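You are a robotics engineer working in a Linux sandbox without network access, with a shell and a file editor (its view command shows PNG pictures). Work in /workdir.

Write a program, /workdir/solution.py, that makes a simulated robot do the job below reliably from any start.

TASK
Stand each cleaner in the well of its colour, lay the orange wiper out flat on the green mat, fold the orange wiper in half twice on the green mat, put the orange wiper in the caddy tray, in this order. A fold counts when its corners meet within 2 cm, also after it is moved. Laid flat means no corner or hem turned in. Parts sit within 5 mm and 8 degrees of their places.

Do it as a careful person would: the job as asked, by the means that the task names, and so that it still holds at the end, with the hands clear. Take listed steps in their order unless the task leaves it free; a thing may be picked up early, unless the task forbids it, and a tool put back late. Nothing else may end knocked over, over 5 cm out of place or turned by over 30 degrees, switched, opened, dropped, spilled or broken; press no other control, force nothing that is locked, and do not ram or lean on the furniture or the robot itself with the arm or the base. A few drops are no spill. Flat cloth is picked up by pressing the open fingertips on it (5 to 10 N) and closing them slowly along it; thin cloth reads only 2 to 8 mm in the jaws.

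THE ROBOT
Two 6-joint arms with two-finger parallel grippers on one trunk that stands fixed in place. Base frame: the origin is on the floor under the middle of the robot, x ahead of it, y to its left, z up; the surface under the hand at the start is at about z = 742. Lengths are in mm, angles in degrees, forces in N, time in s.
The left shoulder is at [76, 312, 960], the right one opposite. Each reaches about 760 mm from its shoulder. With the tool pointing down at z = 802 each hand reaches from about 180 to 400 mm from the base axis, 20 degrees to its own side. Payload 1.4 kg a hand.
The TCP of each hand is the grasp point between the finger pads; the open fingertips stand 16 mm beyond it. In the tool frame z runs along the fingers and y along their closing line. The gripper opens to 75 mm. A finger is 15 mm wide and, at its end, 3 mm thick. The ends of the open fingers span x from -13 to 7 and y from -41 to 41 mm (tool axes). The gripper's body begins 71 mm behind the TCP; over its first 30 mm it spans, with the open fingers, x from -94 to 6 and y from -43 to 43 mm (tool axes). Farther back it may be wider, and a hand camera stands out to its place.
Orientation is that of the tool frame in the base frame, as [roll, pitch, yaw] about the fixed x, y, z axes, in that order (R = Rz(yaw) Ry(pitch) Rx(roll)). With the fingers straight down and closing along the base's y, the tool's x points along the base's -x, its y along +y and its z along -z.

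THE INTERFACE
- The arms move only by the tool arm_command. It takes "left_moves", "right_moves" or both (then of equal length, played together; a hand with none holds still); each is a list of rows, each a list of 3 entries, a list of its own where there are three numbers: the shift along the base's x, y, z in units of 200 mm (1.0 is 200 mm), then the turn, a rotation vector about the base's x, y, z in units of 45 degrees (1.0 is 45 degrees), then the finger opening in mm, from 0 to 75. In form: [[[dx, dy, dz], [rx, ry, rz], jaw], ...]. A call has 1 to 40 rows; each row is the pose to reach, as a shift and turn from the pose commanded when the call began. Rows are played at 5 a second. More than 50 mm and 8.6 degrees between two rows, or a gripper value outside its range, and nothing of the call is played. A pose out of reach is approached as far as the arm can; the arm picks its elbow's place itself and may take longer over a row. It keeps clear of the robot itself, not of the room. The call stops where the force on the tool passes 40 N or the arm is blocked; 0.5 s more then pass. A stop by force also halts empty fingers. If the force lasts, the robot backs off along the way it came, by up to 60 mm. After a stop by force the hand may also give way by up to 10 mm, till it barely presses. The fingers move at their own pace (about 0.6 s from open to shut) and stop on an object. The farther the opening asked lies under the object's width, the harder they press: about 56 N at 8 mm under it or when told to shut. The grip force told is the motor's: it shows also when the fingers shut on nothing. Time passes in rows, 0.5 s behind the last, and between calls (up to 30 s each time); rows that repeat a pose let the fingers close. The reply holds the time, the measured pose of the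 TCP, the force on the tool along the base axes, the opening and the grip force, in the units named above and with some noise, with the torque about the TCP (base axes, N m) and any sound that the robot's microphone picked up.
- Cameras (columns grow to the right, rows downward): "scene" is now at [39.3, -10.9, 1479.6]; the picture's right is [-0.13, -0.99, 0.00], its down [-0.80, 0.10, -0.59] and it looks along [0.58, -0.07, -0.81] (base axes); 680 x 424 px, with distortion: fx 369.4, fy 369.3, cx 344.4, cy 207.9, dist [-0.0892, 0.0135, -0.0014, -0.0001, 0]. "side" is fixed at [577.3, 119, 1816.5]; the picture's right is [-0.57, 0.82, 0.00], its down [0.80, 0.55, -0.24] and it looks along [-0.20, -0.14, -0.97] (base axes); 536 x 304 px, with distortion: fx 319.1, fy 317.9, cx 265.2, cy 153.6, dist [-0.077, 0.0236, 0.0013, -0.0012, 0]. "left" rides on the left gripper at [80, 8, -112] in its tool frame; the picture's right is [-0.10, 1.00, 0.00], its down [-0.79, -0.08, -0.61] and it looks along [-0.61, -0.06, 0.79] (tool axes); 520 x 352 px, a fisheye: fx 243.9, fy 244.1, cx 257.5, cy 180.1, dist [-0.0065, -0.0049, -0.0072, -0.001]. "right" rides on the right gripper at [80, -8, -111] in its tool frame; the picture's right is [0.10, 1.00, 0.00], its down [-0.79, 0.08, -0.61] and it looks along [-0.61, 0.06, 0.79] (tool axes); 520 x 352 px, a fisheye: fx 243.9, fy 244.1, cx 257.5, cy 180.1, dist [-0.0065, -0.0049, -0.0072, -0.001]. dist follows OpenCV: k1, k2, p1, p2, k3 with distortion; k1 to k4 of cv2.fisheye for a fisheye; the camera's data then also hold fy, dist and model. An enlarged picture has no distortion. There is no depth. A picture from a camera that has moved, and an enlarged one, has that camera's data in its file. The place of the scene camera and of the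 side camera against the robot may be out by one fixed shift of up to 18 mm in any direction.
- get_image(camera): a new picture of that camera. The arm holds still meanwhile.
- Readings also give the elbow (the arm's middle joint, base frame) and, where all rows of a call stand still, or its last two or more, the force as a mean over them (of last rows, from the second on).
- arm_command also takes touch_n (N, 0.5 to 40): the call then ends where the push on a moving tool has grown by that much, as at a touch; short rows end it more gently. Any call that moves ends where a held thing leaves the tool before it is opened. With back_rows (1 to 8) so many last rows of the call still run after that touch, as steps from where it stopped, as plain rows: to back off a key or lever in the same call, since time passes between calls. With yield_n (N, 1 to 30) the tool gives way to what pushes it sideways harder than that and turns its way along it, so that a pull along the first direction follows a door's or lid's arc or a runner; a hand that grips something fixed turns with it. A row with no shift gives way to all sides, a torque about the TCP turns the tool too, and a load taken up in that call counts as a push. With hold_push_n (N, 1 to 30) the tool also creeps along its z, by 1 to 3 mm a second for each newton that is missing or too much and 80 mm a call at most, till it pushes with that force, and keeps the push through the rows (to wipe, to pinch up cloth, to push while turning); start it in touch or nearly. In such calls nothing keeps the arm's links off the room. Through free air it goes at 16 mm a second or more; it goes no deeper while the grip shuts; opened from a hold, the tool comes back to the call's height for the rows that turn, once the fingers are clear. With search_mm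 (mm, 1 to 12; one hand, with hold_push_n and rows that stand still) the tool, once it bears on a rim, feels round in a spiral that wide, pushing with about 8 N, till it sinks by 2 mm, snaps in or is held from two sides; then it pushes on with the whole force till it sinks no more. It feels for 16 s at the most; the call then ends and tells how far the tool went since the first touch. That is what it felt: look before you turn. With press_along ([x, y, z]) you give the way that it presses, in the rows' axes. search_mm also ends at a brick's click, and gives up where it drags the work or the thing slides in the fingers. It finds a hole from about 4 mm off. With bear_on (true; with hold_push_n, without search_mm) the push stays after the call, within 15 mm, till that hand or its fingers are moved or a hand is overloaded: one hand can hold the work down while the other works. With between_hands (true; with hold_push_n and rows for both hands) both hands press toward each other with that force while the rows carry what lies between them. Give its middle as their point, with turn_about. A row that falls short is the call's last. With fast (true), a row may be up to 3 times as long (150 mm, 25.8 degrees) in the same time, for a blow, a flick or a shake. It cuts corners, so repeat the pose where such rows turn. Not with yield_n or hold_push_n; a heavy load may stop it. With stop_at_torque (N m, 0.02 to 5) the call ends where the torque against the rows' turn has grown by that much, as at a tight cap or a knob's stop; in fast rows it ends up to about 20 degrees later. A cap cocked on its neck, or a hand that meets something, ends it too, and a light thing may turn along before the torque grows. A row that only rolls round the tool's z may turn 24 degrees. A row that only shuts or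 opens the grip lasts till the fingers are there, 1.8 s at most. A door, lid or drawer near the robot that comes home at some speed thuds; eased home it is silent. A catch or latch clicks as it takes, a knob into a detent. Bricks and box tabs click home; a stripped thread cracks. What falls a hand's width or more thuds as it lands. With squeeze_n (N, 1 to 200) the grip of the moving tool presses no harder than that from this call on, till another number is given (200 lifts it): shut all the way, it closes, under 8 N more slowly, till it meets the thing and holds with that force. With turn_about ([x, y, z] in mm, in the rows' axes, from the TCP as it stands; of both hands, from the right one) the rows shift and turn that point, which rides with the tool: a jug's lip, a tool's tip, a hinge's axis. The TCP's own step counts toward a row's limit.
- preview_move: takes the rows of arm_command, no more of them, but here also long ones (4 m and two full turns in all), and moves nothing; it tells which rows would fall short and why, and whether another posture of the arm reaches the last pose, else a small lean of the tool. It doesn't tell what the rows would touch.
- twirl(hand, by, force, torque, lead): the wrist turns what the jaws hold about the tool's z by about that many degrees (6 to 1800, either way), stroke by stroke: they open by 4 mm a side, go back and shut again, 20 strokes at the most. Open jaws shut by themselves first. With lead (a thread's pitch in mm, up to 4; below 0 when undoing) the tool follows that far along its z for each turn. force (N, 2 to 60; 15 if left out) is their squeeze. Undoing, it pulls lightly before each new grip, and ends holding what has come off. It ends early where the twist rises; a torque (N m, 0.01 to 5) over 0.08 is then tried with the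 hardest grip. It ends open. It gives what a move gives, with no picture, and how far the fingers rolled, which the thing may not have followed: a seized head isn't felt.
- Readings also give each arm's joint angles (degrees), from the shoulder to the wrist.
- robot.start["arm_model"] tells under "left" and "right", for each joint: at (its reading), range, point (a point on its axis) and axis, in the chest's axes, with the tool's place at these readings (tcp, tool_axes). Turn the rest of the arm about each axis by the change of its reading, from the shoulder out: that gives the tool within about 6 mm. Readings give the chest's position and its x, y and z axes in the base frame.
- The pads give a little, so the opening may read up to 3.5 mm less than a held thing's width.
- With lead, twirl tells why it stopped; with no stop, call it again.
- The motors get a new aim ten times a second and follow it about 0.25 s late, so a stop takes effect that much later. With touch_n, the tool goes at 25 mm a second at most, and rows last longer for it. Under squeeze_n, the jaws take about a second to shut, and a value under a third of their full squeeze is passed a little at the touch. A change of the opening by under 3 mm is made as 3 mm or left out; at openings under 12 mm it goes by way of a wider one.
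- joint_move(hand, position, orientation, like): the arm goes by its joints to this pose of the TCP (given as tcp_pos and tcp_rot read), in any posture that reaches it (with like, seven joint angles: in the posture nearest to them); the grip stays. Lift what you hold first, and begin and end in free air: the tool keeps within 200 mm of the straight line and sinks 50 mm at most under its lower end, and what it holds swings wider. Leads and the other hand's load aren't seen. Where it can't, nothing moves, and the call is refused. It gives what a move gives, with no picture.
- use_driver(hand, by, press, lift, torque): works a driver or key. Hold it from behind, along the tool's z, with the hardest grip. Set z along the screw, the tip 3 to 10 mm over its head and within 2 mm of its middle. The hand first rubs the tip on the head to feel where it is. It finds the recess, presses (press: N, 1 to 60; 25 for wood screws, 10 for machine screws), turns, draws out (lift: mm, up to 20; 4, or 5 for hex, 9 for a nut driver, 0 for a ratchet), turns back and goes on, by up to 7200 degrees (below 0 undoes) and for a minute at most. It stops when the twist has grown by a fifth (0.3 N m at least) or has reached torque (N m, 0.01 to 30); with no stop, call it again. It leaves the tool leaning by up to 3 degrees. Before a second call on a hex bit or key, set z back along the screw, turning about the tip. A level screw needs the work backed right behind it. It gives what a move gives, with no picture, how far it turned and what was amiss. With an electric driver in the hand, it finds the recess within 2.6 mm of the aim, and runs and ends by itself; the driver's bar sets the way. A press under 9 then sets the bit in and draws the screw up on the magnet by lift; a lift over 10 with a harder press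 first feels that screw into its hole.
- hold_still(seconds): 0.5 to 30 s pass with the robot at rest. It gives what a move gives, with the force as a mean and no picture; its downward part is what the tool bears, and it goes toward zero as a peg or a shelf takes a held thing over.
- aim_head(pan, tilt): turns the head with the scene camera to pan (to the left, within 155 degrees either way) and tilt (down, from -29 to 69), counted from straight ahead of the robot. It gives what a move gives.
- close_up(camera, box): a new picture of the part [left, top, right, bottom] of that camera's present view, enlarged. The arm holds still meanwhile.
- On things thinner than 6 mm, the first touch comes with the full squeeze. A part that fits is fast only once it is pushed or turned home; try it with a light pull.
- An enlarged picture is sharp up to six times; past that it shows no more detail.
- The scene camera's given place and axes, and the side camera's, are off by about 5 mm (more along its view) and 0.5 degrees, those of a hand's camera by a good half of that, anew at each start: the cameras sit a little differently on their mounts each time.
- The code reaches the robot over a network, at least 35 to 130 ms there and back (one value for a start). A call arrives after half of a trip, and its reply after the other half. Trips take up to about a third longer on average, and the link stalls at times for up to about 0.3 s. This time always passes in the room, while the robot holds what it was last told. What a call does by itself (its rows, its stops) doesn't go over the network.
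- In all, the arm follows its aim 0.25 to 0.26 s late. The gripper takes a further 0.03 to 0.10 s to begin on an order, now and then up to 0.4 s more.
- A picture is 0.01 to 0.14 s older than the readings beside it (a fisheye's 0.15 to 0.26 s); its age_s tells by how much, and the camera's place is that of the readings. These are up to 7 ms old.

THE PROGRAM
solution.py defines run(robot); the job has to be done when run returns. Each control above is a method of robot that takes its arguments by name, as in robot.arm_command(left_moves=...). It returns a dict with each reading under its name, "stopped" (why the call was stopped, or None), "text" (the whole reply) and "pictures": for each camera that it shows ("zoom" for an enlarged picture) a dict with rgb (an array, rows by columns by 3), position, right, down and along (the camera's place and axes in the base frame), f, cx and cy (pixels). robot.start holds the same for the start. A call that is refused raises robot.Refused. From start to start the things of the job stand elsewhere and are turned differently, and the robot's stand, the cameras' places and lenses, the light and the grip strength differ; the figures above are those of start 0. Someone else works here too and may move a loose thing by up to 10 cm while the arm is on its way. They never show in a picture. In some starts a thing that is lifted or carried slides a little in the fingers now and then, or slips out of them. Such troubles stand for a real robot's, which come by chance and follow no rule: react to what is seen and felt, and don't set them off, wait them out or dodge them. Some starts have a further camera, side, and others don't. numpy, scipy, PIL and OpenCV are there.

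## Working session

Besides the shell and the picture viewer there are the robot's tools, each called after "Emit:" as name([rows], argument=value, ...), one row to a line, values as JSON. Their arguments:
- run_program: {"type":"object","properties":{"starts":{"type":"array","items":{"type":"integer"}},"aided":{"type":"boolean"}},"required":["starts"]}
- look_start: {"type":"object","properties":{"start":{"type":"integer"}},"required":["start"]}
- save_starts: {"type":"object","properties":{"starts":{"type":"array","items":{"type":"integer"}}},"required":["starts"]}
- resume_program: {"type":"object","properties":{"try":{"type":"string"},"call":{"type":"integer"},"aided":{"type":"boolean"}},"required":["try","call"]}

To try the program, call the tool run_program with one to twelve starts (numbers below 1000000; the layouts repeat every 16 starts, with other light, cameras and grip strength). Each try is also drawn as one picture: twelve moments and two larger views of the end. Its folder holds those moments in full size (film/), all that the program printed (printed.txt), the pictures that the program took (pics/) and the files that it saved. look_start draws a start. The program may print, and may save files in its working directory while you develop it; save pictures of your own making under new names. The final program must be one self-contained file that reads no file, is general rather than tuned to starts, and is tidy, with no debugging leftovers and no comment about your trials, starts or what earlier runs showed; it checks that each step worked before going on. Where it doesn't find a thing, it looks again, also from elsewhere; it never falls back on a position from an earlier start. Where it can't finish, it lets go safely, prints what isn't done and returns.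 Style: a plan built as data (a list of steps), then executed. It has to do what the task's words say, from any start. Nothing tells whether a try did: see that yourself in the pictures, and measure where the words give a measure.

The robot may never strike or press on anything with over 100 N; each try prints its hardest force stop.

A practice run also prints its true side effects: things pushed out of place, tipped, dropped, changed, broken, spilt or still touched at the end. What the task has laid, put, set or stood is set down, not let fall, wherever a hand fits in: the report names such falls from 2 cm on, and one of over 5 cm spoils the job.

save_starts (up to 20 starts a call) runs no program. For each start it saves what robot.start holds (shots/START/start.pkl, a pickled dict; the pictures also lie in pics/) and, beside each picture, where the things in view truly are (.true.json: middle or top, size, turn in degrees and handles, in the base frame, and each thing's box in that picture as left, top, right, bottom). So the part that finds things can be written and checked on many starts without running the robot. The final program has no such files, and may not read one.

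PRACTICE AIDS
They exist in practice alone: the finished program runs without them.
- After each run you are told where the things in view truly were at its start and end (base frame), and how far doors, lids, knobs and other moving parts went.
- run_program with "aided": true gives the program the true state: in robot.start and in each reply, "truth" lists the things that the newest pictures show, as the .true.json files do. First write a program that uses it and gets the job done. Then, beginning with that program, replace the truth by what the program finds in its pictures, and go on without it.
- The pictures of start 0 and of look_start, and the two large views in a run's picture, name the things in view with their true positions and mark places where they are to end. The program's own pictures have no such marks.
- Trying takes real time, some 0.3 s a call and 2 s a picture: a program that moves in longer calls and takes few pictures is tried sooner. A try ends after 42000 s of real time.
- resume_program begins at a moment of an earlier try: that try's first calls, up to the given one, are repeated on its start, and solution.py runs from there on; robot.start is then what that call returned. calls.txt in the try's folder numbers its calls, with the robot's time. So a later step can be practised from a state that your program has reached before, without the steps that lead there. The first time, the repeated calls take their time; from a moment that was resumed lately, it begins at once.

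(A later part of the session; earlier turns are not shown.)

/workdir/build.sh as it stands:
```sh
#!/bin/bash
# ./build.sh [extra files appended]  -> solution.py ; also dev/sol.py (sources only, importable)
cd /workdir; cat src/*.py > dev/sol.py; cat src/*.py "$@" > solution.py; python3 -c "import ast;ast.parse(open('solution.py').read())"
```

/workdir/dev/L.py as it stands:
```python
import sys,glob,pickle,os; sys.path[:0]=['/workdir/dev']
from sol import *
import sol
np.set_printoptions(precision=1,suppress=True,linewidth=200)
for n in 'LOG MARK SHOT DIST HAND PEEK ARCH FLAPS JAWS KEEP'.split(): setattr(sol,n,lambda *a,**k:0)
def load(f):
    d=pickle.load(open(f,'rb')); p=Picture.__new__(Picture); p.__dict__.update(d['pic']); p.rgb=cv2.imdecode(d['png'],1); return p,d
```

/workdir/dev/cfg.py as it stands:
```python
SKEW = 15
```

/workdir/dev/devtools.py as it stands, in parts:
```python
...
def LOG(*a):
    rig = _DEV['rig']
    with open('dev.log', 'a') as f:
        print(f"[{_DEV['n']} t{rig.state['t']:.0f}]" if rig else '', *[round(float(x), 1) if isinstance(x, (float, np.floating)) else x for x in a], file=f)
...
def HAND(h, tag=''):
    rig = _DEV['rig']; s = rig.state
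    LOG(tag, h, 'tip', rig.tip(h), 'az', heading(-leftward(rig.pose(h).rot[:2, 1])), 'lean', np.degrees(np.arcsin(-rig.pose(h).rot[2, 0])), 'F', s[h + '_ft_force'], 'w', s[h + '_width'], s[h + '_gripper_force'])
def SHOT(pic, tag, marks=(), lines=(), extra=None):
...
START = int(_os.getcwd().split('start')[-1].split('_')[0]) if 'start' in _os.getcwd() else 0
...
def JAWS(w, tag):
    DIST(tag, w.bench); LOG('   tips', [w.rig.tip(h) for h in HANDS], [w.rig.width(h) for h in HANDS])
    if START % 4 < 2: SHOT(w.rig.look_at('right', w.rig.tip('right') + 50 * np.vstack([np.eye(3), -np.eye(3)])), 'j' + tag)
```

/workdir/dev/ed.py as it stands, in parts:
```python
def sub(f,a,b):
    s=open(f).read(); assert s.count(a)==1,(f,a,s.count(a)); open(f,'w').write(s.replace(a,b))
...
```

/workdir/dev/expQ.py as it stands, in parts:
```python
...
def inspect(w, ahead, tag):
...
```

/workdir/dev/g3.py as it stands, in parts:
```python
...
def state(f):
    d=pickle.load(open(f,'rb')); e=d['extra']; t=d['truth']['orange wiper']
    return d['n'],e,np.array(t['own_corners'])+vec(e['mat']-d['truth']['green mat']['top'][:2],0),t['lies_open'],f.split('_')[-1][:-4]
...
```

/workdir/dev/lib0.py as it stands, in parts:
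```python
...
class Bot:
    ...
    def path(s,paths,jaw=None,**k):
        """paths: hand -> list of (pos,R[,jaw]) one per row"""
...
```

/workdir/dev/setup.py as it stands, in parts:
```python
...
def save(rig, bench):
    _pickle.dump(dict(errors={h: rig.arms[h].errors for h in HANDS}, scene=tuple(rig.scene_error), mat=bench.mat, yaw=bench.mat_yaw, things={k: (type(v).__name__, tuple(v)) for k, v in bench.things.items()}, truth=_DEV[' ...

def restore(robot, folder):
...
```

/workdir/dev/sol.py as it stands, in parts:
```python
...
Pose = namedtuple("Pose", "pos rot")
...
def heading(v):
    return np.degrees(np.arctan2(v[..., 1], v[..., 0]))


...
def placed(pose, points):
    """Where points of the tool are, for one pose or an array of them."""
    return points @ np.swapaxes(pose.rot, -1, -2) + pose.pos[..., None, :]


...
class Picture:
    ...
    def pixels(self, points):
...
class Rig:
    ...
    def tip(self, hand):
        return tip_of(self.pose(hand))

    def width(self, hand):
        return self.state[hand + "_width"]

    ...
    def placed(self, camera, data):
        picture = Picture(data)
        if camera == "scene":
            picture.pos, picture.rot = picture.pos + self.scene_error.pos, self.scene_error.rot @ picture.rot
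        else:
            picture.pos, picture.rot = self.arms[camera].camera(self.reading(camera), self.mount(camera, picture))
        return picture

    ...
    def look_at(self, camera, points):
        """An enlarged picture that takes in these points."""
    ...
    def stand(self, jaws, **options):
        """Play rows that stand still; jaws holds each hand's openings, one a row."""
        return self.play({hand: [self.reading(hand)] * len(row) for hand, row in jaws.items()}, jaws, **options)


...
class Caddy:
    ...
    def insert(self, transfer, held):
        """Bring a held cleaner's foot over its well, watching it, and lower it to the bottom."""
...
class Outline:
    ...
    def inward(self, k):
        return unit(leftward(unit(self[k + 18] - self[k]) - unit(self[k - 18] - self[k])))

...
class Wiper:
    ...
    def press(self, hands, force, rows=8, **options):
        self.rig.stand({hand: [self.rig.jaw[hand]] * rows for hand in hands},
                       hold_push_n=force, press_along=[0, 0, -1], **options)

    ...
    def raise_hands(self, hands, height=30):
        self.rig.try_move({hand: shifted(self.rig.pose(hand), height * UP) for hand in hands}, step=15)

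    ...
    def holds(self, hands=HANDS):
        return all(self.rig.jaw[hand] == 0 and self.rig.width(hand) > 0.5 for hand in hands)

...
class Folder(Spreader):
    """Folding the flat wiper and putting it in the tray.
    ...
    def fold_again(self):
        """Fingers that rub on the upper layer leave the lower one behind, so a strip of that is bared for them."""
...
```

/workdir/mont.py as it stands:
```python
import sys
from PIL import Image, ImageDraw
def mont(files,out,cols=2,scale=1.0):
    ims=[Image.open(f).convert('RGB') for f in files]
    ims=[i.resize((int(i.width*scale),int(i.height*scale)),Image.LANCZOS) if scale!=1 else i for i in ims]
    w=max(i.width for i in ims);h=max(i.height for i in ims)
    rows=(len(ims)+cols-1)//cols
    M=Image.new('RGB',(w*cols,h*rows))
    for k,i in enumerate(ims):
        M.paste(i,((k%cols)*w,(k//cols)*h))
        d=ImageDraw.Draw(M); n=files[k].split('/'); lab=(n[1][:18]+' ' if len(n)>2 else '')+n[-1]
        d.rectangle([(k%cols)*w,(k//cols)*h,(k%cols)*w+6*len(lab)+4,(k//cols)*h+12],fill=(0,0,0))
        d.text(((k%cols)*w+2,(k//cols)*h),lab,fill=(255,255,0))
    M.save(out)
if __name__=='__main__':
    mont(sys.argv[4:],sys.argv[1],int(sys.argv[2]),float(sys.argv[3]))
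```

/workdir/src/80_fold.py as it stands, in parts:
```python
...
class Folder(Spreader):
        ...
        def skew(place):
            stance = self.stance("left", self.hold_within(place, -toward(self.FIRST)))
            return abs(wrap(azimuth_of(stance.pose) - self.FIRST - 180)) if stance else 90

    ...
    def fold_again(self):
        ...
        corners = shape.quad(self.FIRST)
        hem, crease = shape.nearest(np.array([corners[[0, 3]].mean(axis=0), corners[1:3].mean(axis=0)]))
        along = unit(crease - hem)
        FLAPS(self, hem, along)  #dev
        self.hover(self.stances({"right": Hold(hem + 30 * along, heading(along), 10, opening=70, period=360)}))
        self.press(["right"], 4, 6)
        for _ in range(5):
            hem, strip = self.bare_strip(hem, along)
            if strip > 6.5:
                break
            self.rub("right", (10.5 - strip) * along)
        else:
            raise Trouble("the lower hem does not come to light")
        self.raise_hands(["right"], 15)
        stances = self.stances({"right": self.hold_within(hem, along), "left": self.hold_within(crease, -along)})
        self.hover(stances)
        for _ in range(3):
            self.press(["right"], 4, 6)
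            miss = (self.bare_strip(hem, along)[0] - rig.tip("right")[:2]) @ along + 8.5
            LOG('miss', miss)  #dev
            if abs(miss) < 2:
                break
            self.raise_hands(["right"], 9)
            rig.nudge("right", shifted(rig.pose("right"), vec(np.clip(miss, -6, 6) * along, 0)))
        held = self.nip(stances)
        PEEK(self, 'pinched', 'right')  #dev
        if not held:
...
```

View /workdir/v/m.png

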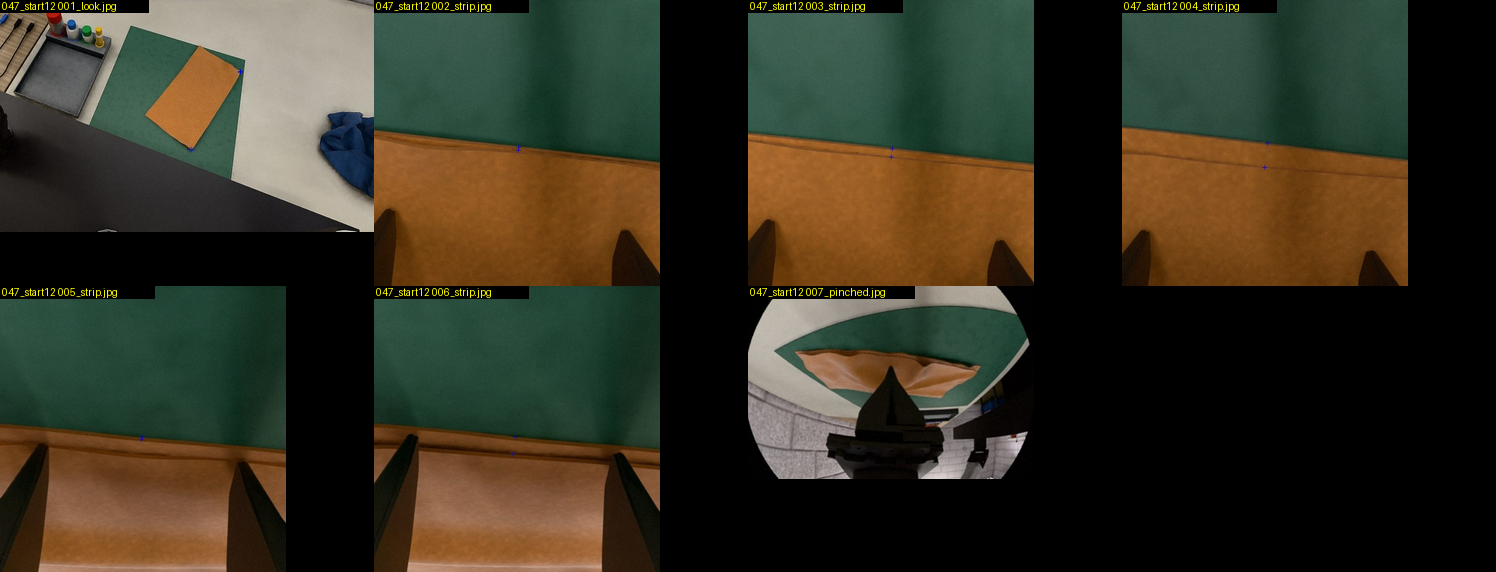

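```bash
cd /workdir; python - <<'E'
import sys; sys.path.insert(0,'/workdir/dev')
from L import *
from PIL import Image
T=[]
for f in sorted(glob.glob('/workdir/runs/047*/my/00[456]*strip.pkl')):
    p,d=load(f); P=Pose(*d['poses']['right']); w=d['widths']['right']; im=np.uint8(255*(p.rgb/255)**.55)
    for s in (-1,1):
        for pt,c in (((5,s*(w/2+2.5),16),(255,0,0)),((7,s*(w/2),15),(0,255,255)),((-8,s*w/2,15),(0,0,255))):
            q=p.pixels(placed(P,np.array([pt],float))[0]); cv2.circle(im,tuple(int(v) for v in q),1,c,-1)
        x,y=np.int32(q); T.append(cv2.resize(np.pad(im,((100,100),(100,100),(0,0)))[y+20:y+160,x+50:x+150],None,fx=2.4,fy=2.4,interpolation=cv2.INTER_CUBIC))
Image.fromarray(np.hstack(T)).save('v/m.png')
E
ls runs/045_start12/my/*.jpg; cut -c1-170 runs/045_start12/dev.log | head -14
```

```text
runs/045_start12/my/001_look.jpg
runs/045_start12/my/002_before.jpg
runs/045_start12/my/003_slid.jpg
runs/045_start12/my/004_pinched.jpg
runs/045_start12/my/005_pinched.jpg
runs/045_start12/my/006_hang.jpg
runs/045_start12/my/007_laid.jpg
runs/045_start12/my/008_aside.jpg
runs/045_start12/my/009_look.jpg
runs/045_start12/my/010_end.jpg
[1 t574] == look 0.490 C [[226, -120, 751], [504, -218, 745], [508, -220, 743], [230, -126, 743]] d [294, 4, 293, 10, 299, 289] top 753.0 open 0.51
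[1 t574] flaps [ 150.8 -143.9 -148.4  145.1]
[6 t581] before C [[226, -120, 751], [504, -218, 745], [508, -220, 743], [230, -126, 743]] d [294, 4, 293, 10, 299, 289] top 753.0 open 0.51
[11 t589] slid 12 [ 2.  10.8  0.2]
[16 t594] slid C [[229, -121, 751], [499, -216, 745], [508, -220, 744], [231, -126, 743]] d [286, 9, 292, 9, 296, 282] top 755.0 open 0.51
[21 t605] down [ 369.1 -165.7  744. ] right tip [ 369.2 -165.   751.5] az 71.9 lean 30.4 F [-2.2, -1.4, 10.4] w 51.8 0.0
[21 t605] down [408.9 -44.7 744. ] left tip [408.5 -45.5 745.8] az -108.0 lean 30.0 F [0.3, 1.4, 7.8] w 52.0 0.1
[22 t618] shut right tip [ 373.  -161.8  751.6] az 72.1 lean 31.3 F [-1.7, -1.8, 7.4] w 3.2 52.7
[22 t618] shut left tip [409.1 -48.1 746.4] az -108.1 lean 31.0 F [-2.9, 3.4, 8.4] w 6.0 6.8
[23 t620] True
[24 t620] pinched C [[249, -120, 748], [487, -210, 745], [490, -216, 743], [248, -126, 743]] d [254, 7, 258, 7, 259, 253] top 788.0 open 0.44
[24 t620]  right tip [ 369.7 -162.7  778.3] az 72.3 lean 30.8 F [-0.3, -1.0, -1.5] w 3.2 52.8
[25 t620] pinched C [[249, -120, 748], [487, -210, 745], [490, -216, 743], [248, -126, 743]] d [254, 7, 258, 7, 259, 253] top 788.0 open 0.44
[25 t620]  left tip [408.5 -45.9 768.6] az -108.1 lean 30.0 F [2.6, -1.8, -1.2] w 2.5 52.7
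```

View /workdir/v/m.png

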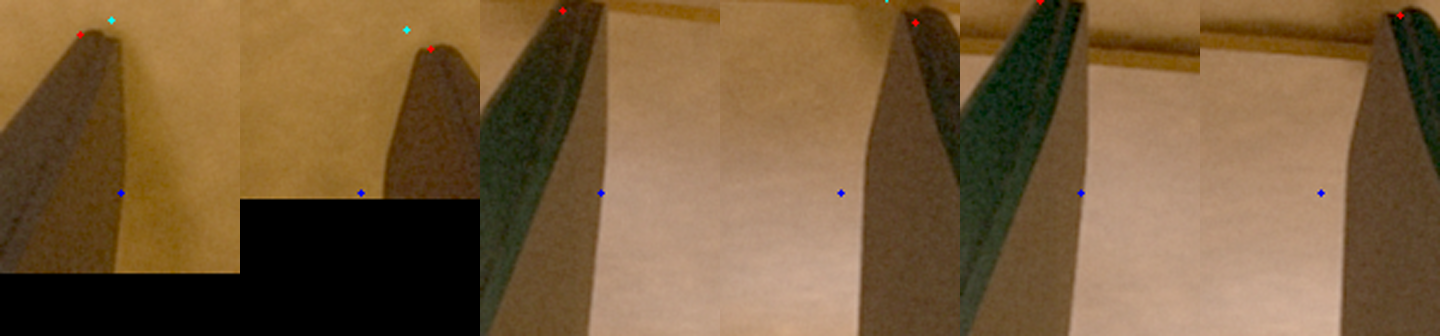

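```bash
cd /workdir; cat > dev/expR.py <<'E'

def slow_nip(self, stances):
    rig = self.rig; self.press(stances, FORCE, 7)
    for a, b in ((52, 52), (52, 40), (40, 28), (28, 16), (16, 7), (0, 0)):
        rig.stand({h: np.linspace(a, b, 3) for h in stances}, hold_push_n=FORCE, press_along=[0, 0, -1]); HAND('right')
        SHOT(rig.look_at('right', rig.tip('right') + 45 * np.vstack([np.eye(3), -np.eye(3)])), f'w{b}')
    self.raise_hands(stances); LOG('NIP', [rig.width(hand) for hand in stances])
    return self.holds(stances)

def run2(robot):
    rig, bench, _ = restore(robot, '/workdir/runs/042_start%d' % START); w = Folder(bench)
    if SLOW: Folder.nip = slow_nip
    if SKEW:
        plain = Folder.hold_within
        Folder.hold_within = staticmethod(lambda edge, inward: plain(edge, inward) if inward[1] > 0 else plain(edge + 2 * inward, inward)._replace(azimuth=heading(inward) + SKEW))
    w.fold_again(); inspect(w, w.SECOND, 'quarter')
E
echo "SKEW, SLOW, FORCE = 15, 1, 8" > dev/cfg.py; ./build.sh dev/devtools.py dev/setup.py dev/expQ.py dev/expR.py dev/cfg.py
cat > dev/last.sh <<'E'
#!/bin/bash
cd /workdir; R=$(ls -d runs/* | tail -1); echo $R; cut -c1-150 $R/dev.log | grep -v "flaps\|== look"; rm -f v/m.png; python mont.py v/m.png ${1:-4} ${2:-0.6} $(ls $R/my/*.jpg | grep -v "${3:-look}")
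E
```

```text
(no output)
```

Emit:
resume_program(try="042_start12", call=287, aided=true)

```text
start 12: the program ran to its end; ended at 652 s after 58 calls; force stops 0; side effects: none; picture: runs/048_start12/film.png
truly, at the start (base frame, mm): contact cleaner can middle [498.0, 244.0, 802.0], turned 94.0 degrees; alcohol bottle middle [670.0, 160.0, 790.0], turned -174.0 degrees; swab tube middle [612.0, 35.0, 785.0], turned -156.0 degrees; grease pen middle [600.0, 335.0, 795.0], turned -63.0 degrees; orange wiper middle [363.0, -74.0, 764.0], its own corners [[449.0, -60.0, 753.0], [394.0, -117.0, 743.0], [321.0, -111.0, 773.0], [349.0, 18.0, 743.0]], 22% lying open; green mat top [360.0, -45.0, 742.0], turned 90.0 degrees; caddy tray top [294.0, 280.0, 744.0], turned 90.0 degrees; cleaning caddy middle [325.0, 280.0, 759.0], turned -90.0 degrees; black lead middle [294.0, 481.0, 743.0]; black plug middle [422.0, 457.0, 746.0], turned -90.0 degrees; black plug middle [422.0, 505.0, 746.0], turned -90.0 degrees; blue plug middle [422.0, 559.0, 746.0], turned -90.0 degrees; blue lead middle [294.0, 583.0, 743.0]; blue plug middle [422.0, 607.0, 746.0], turned -90.0 degrees
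truly, at the end (base frame, mm): contact cleaner can middle [423.0, 349.0, 807.0], turned 153.0 degrees; alcohol bottle middle [423.0, 295.0, 795.0], turned 107.0 degrees; swab tube middle [424.0, 247.0, 790.0], turned 154.0 degrees; grease pen middle [424.0, 208.0, 800.0], turned -73.0 degrees; orange wiper middle [356.0, -96.0, 747.0], its own corners [[337.0, -190.0, 756.0], [357.0, -195.0, 743.0], [347.0, -199.0, 745.0], [340.0, -190.0, 746.0]], 26% lying open; green mat top [360.0, -45.0, 742.0], turned 90.0 degrees; caddy tray top [294.0, 280.0, 744.0], turned 90.0 degrees; blue work t-shirt middle [374.0, -566.0, 786.0], its own corners (two of the hem, then the upper outer ends) [[472.0, -609.0, 742.0], [440.0, -590.0, 741.0], [470.0, -526.0, 770.0], [470.0, -541.0, 744.0]], the middle of its top edge [315.0, -545.0, 819.0], 12% lying open; black lead middle [294.0, 481.0, 743.0]; blue lead middle [294.0, 583.0, 743.0]; black plug middle [422.0, 505.0, 746.0], turned -90.0 degrees; black plug middle [422.0, 457.0, 746.0], turned -90.0 degrees; blue plug middle [422.0, 559.0, 746.0], turned -90.0 degrees; blue plug middle [422.0, 607.0, 746.0], turned -90.0 degrees; brown lead middle [294.0, 685.0, 743.0]; brown plug middle [422.0, 661.0, 746.0], turned -90.0 degrees
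```

```bash
cd /workdir; dev/last.sh 4 0.6 'look\|strip'
```

```text
runs/048_start12
[5 t581] strip 0.5 1.0 748.5
[7 t582] strip 1.2 2.8 749.2
[9 t584] strip 0.5 6.2 748.8
[11 t585] strip 0.5 10.5 748.9
[17 t596] strip -4.5 11.8 747.4
[17 t596] miss -5.6
[21 t600] strip -5.2 12.2 746.9
[21 t600] miss -1.0
[23 t603]  right tip [ 369.1 -167.8  751.3] az 72.0 lean 30.2 F [-3.9, -2.5, 10.4] w 51.8 0.1
[25 t610]  right tip [ 371.4 -165.7  751.4] az 72.0 lean 30.9 F [-2.2, -2.3, 8.5] w 40.0 0.0
[27 t612]  right tip [ 371.9 -164.6  751.3] az 72.1 lean 31.3 F [-3.1, -2.8, 12.6] w 26.2 3.5
[29 t614]  right tip [ 372.3 -164.7  751.3] az 72.0 lean 31.7 F [-3.9, -1.4, 11.1] w 14.2 2.8
[31 t616]   stop: stopped in row 3 (left hand): the held thing left the tool; the commanded pose is now the measured one
[31 t616]  right tip [ 372.4 -163.   752.4] az 72.1 lean 31.9 F [-0.4, -1.6, 2.7] w 7.8 0.8
[33 t618]  right tip [ 373.  -162.   752.2] az 72.0 lean 32.0 F [-0.3, -1.9, 3.6] w 3.0 52.9
[35 t619] NIP [3.0, 2.0]
[36 t619] pinched C [[250, -127, 752], [489, -215, 745], [488, -220, 743], [248, -133, 743]] d [254, 5, 255, 11, 255, 254] top 786.0 open 0.45
[36 t619]  right tip [ 371.4 -161.4  780.4] az 72.2 lean 31.8 F [-0.3, -0.5, -1.5] w 3.0 52.4
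[39 t625] hang C [[258, -265, 741], [301, -249, 744], [288, -262, 741], [279, -255, 741]] d [45, 18, 11, 23, 30, 23] top 874.0 open 0.11
[39 t625]  right tip [ 279.6 -255.7  864.7] az 101.7 lean 34.8 F [0.8, -0.3, -0.7] w 3.0 52.9
[41 t628] laid C [[343, -227, 758], [354, -224, 743], [344, -232, 743], [341, -225, 745]] d [18, 12, 7, 13, 15, 13] top 767.0 open 0.25
[41 t628]  right tip [ 454.2 -156.8  761. ] az 111.8 lean 33.7 F [-6.3, -1.3, 1.3] w 3.0 52.8
[43 t630] aside C [[343, -184, 754], [362, -190, 743], [352, -194, 745], [345, -184, 746]] d [22, 10, 12, 8, 16, 18] top 766.0 open 0.25
[43 t630]  right tip [432.5 -99.5 757.9] az 112.1 lean 32.5 F [-1.0, -1.3, 1.2] w 3.0 53.1
[49 t642] == quarter 0.249 C [[342, -185, 756], [362, -190, 743], [352, -194, 745], [345, -185, 746]] d [24, 10, 11, 10, 17, 17] top 761.0 open 0.26
[49 t642] sides [146.2 142.4 147.3 160.2] stagger 6.5
[54 t648]  right tip [ 356.4 -164.2  784.5] az 81.2 lean 44.6 F [-0.3, -0.1, 1.8] w 75.0 0.0
```

View /workdir/v/m.png

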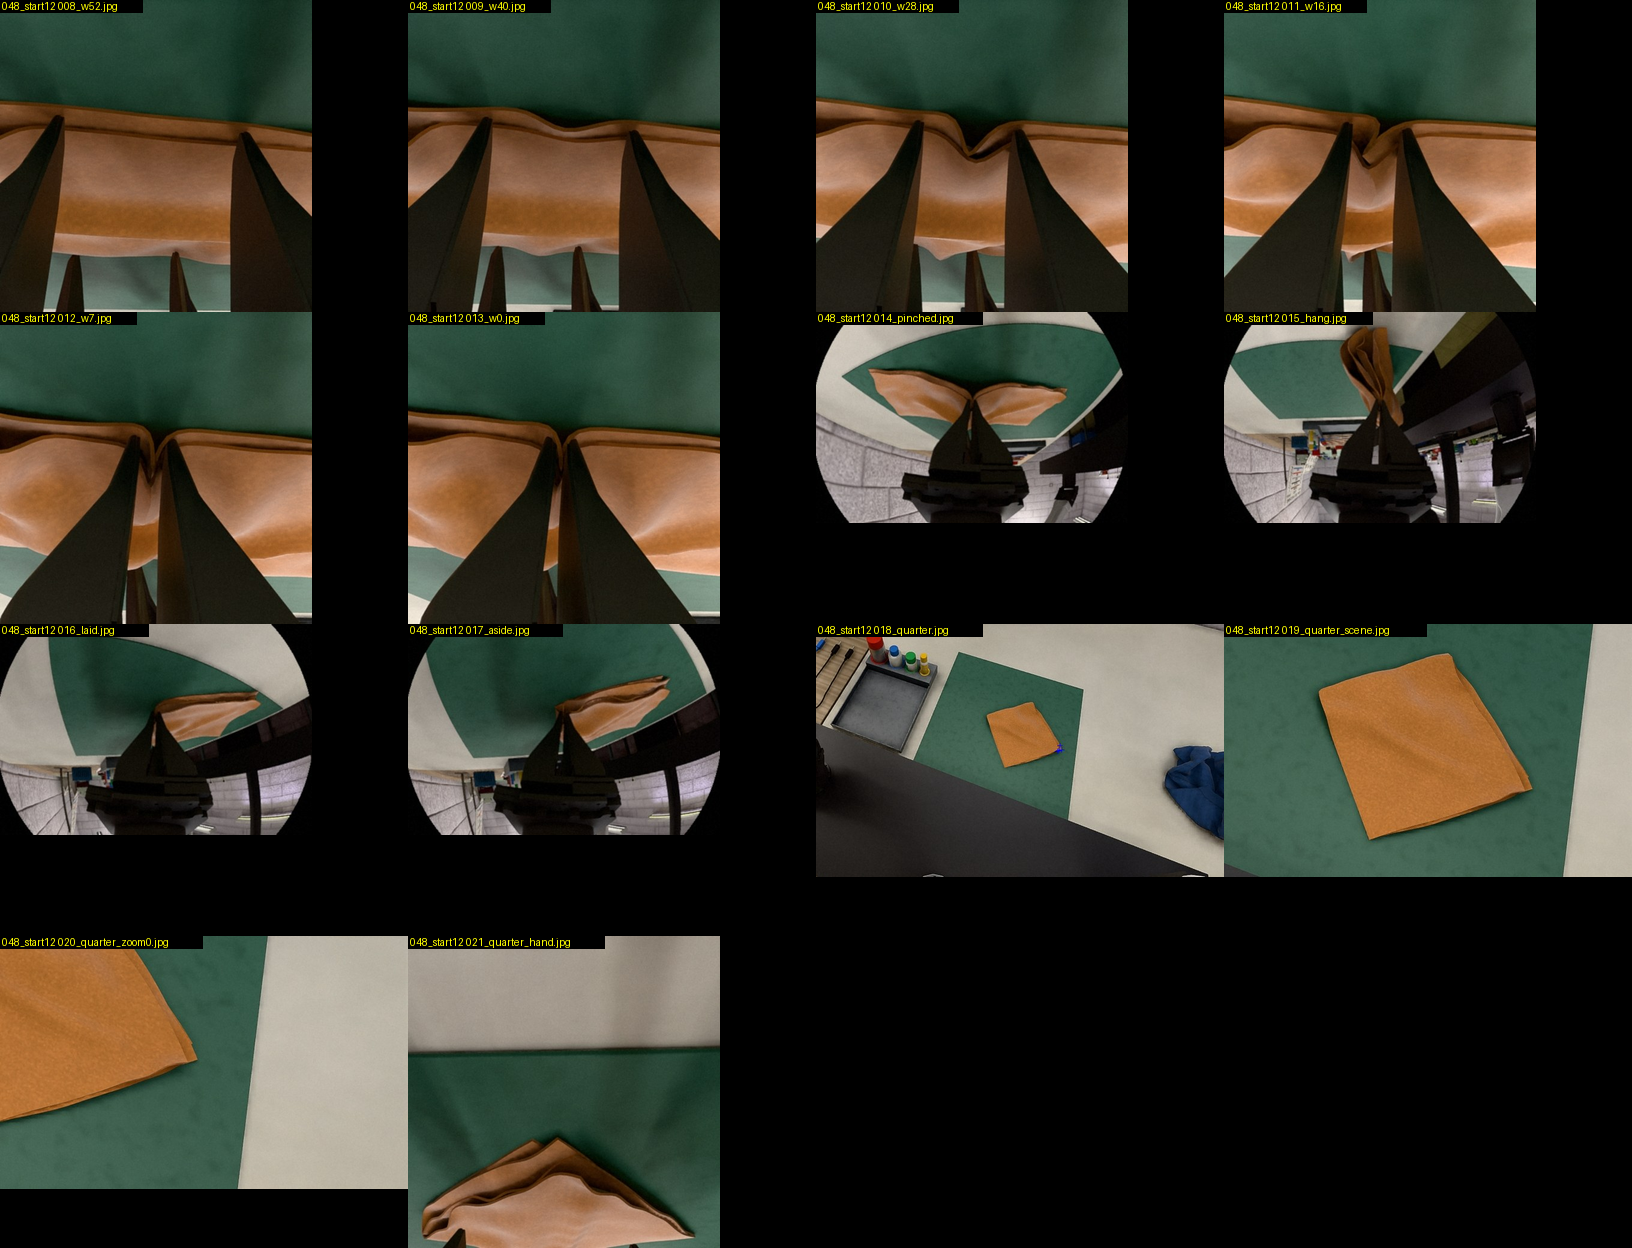

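```bash
cd /workdir; python - <<'E'
import sys; sys.path.insert(0,'dev')
from ed import *
f='src/80_fold.py'
sub(f,'if strip > 6.5:','if strip > 8.5:')
sub(f,'(10.5 - strip) * along','(12.5 - strip) * along')
sub(f,'@ along + 8.5','@ along + 10')
sub('dev/devtools.py','if START % 4 < 2: SHOT','if START % 4 < 2 and w.rig.state["t"] < 600: SHOT')
E
./build.sh dev/devtools.py dev/setup.py dev/expQ.py
```

```text
(no output)
```

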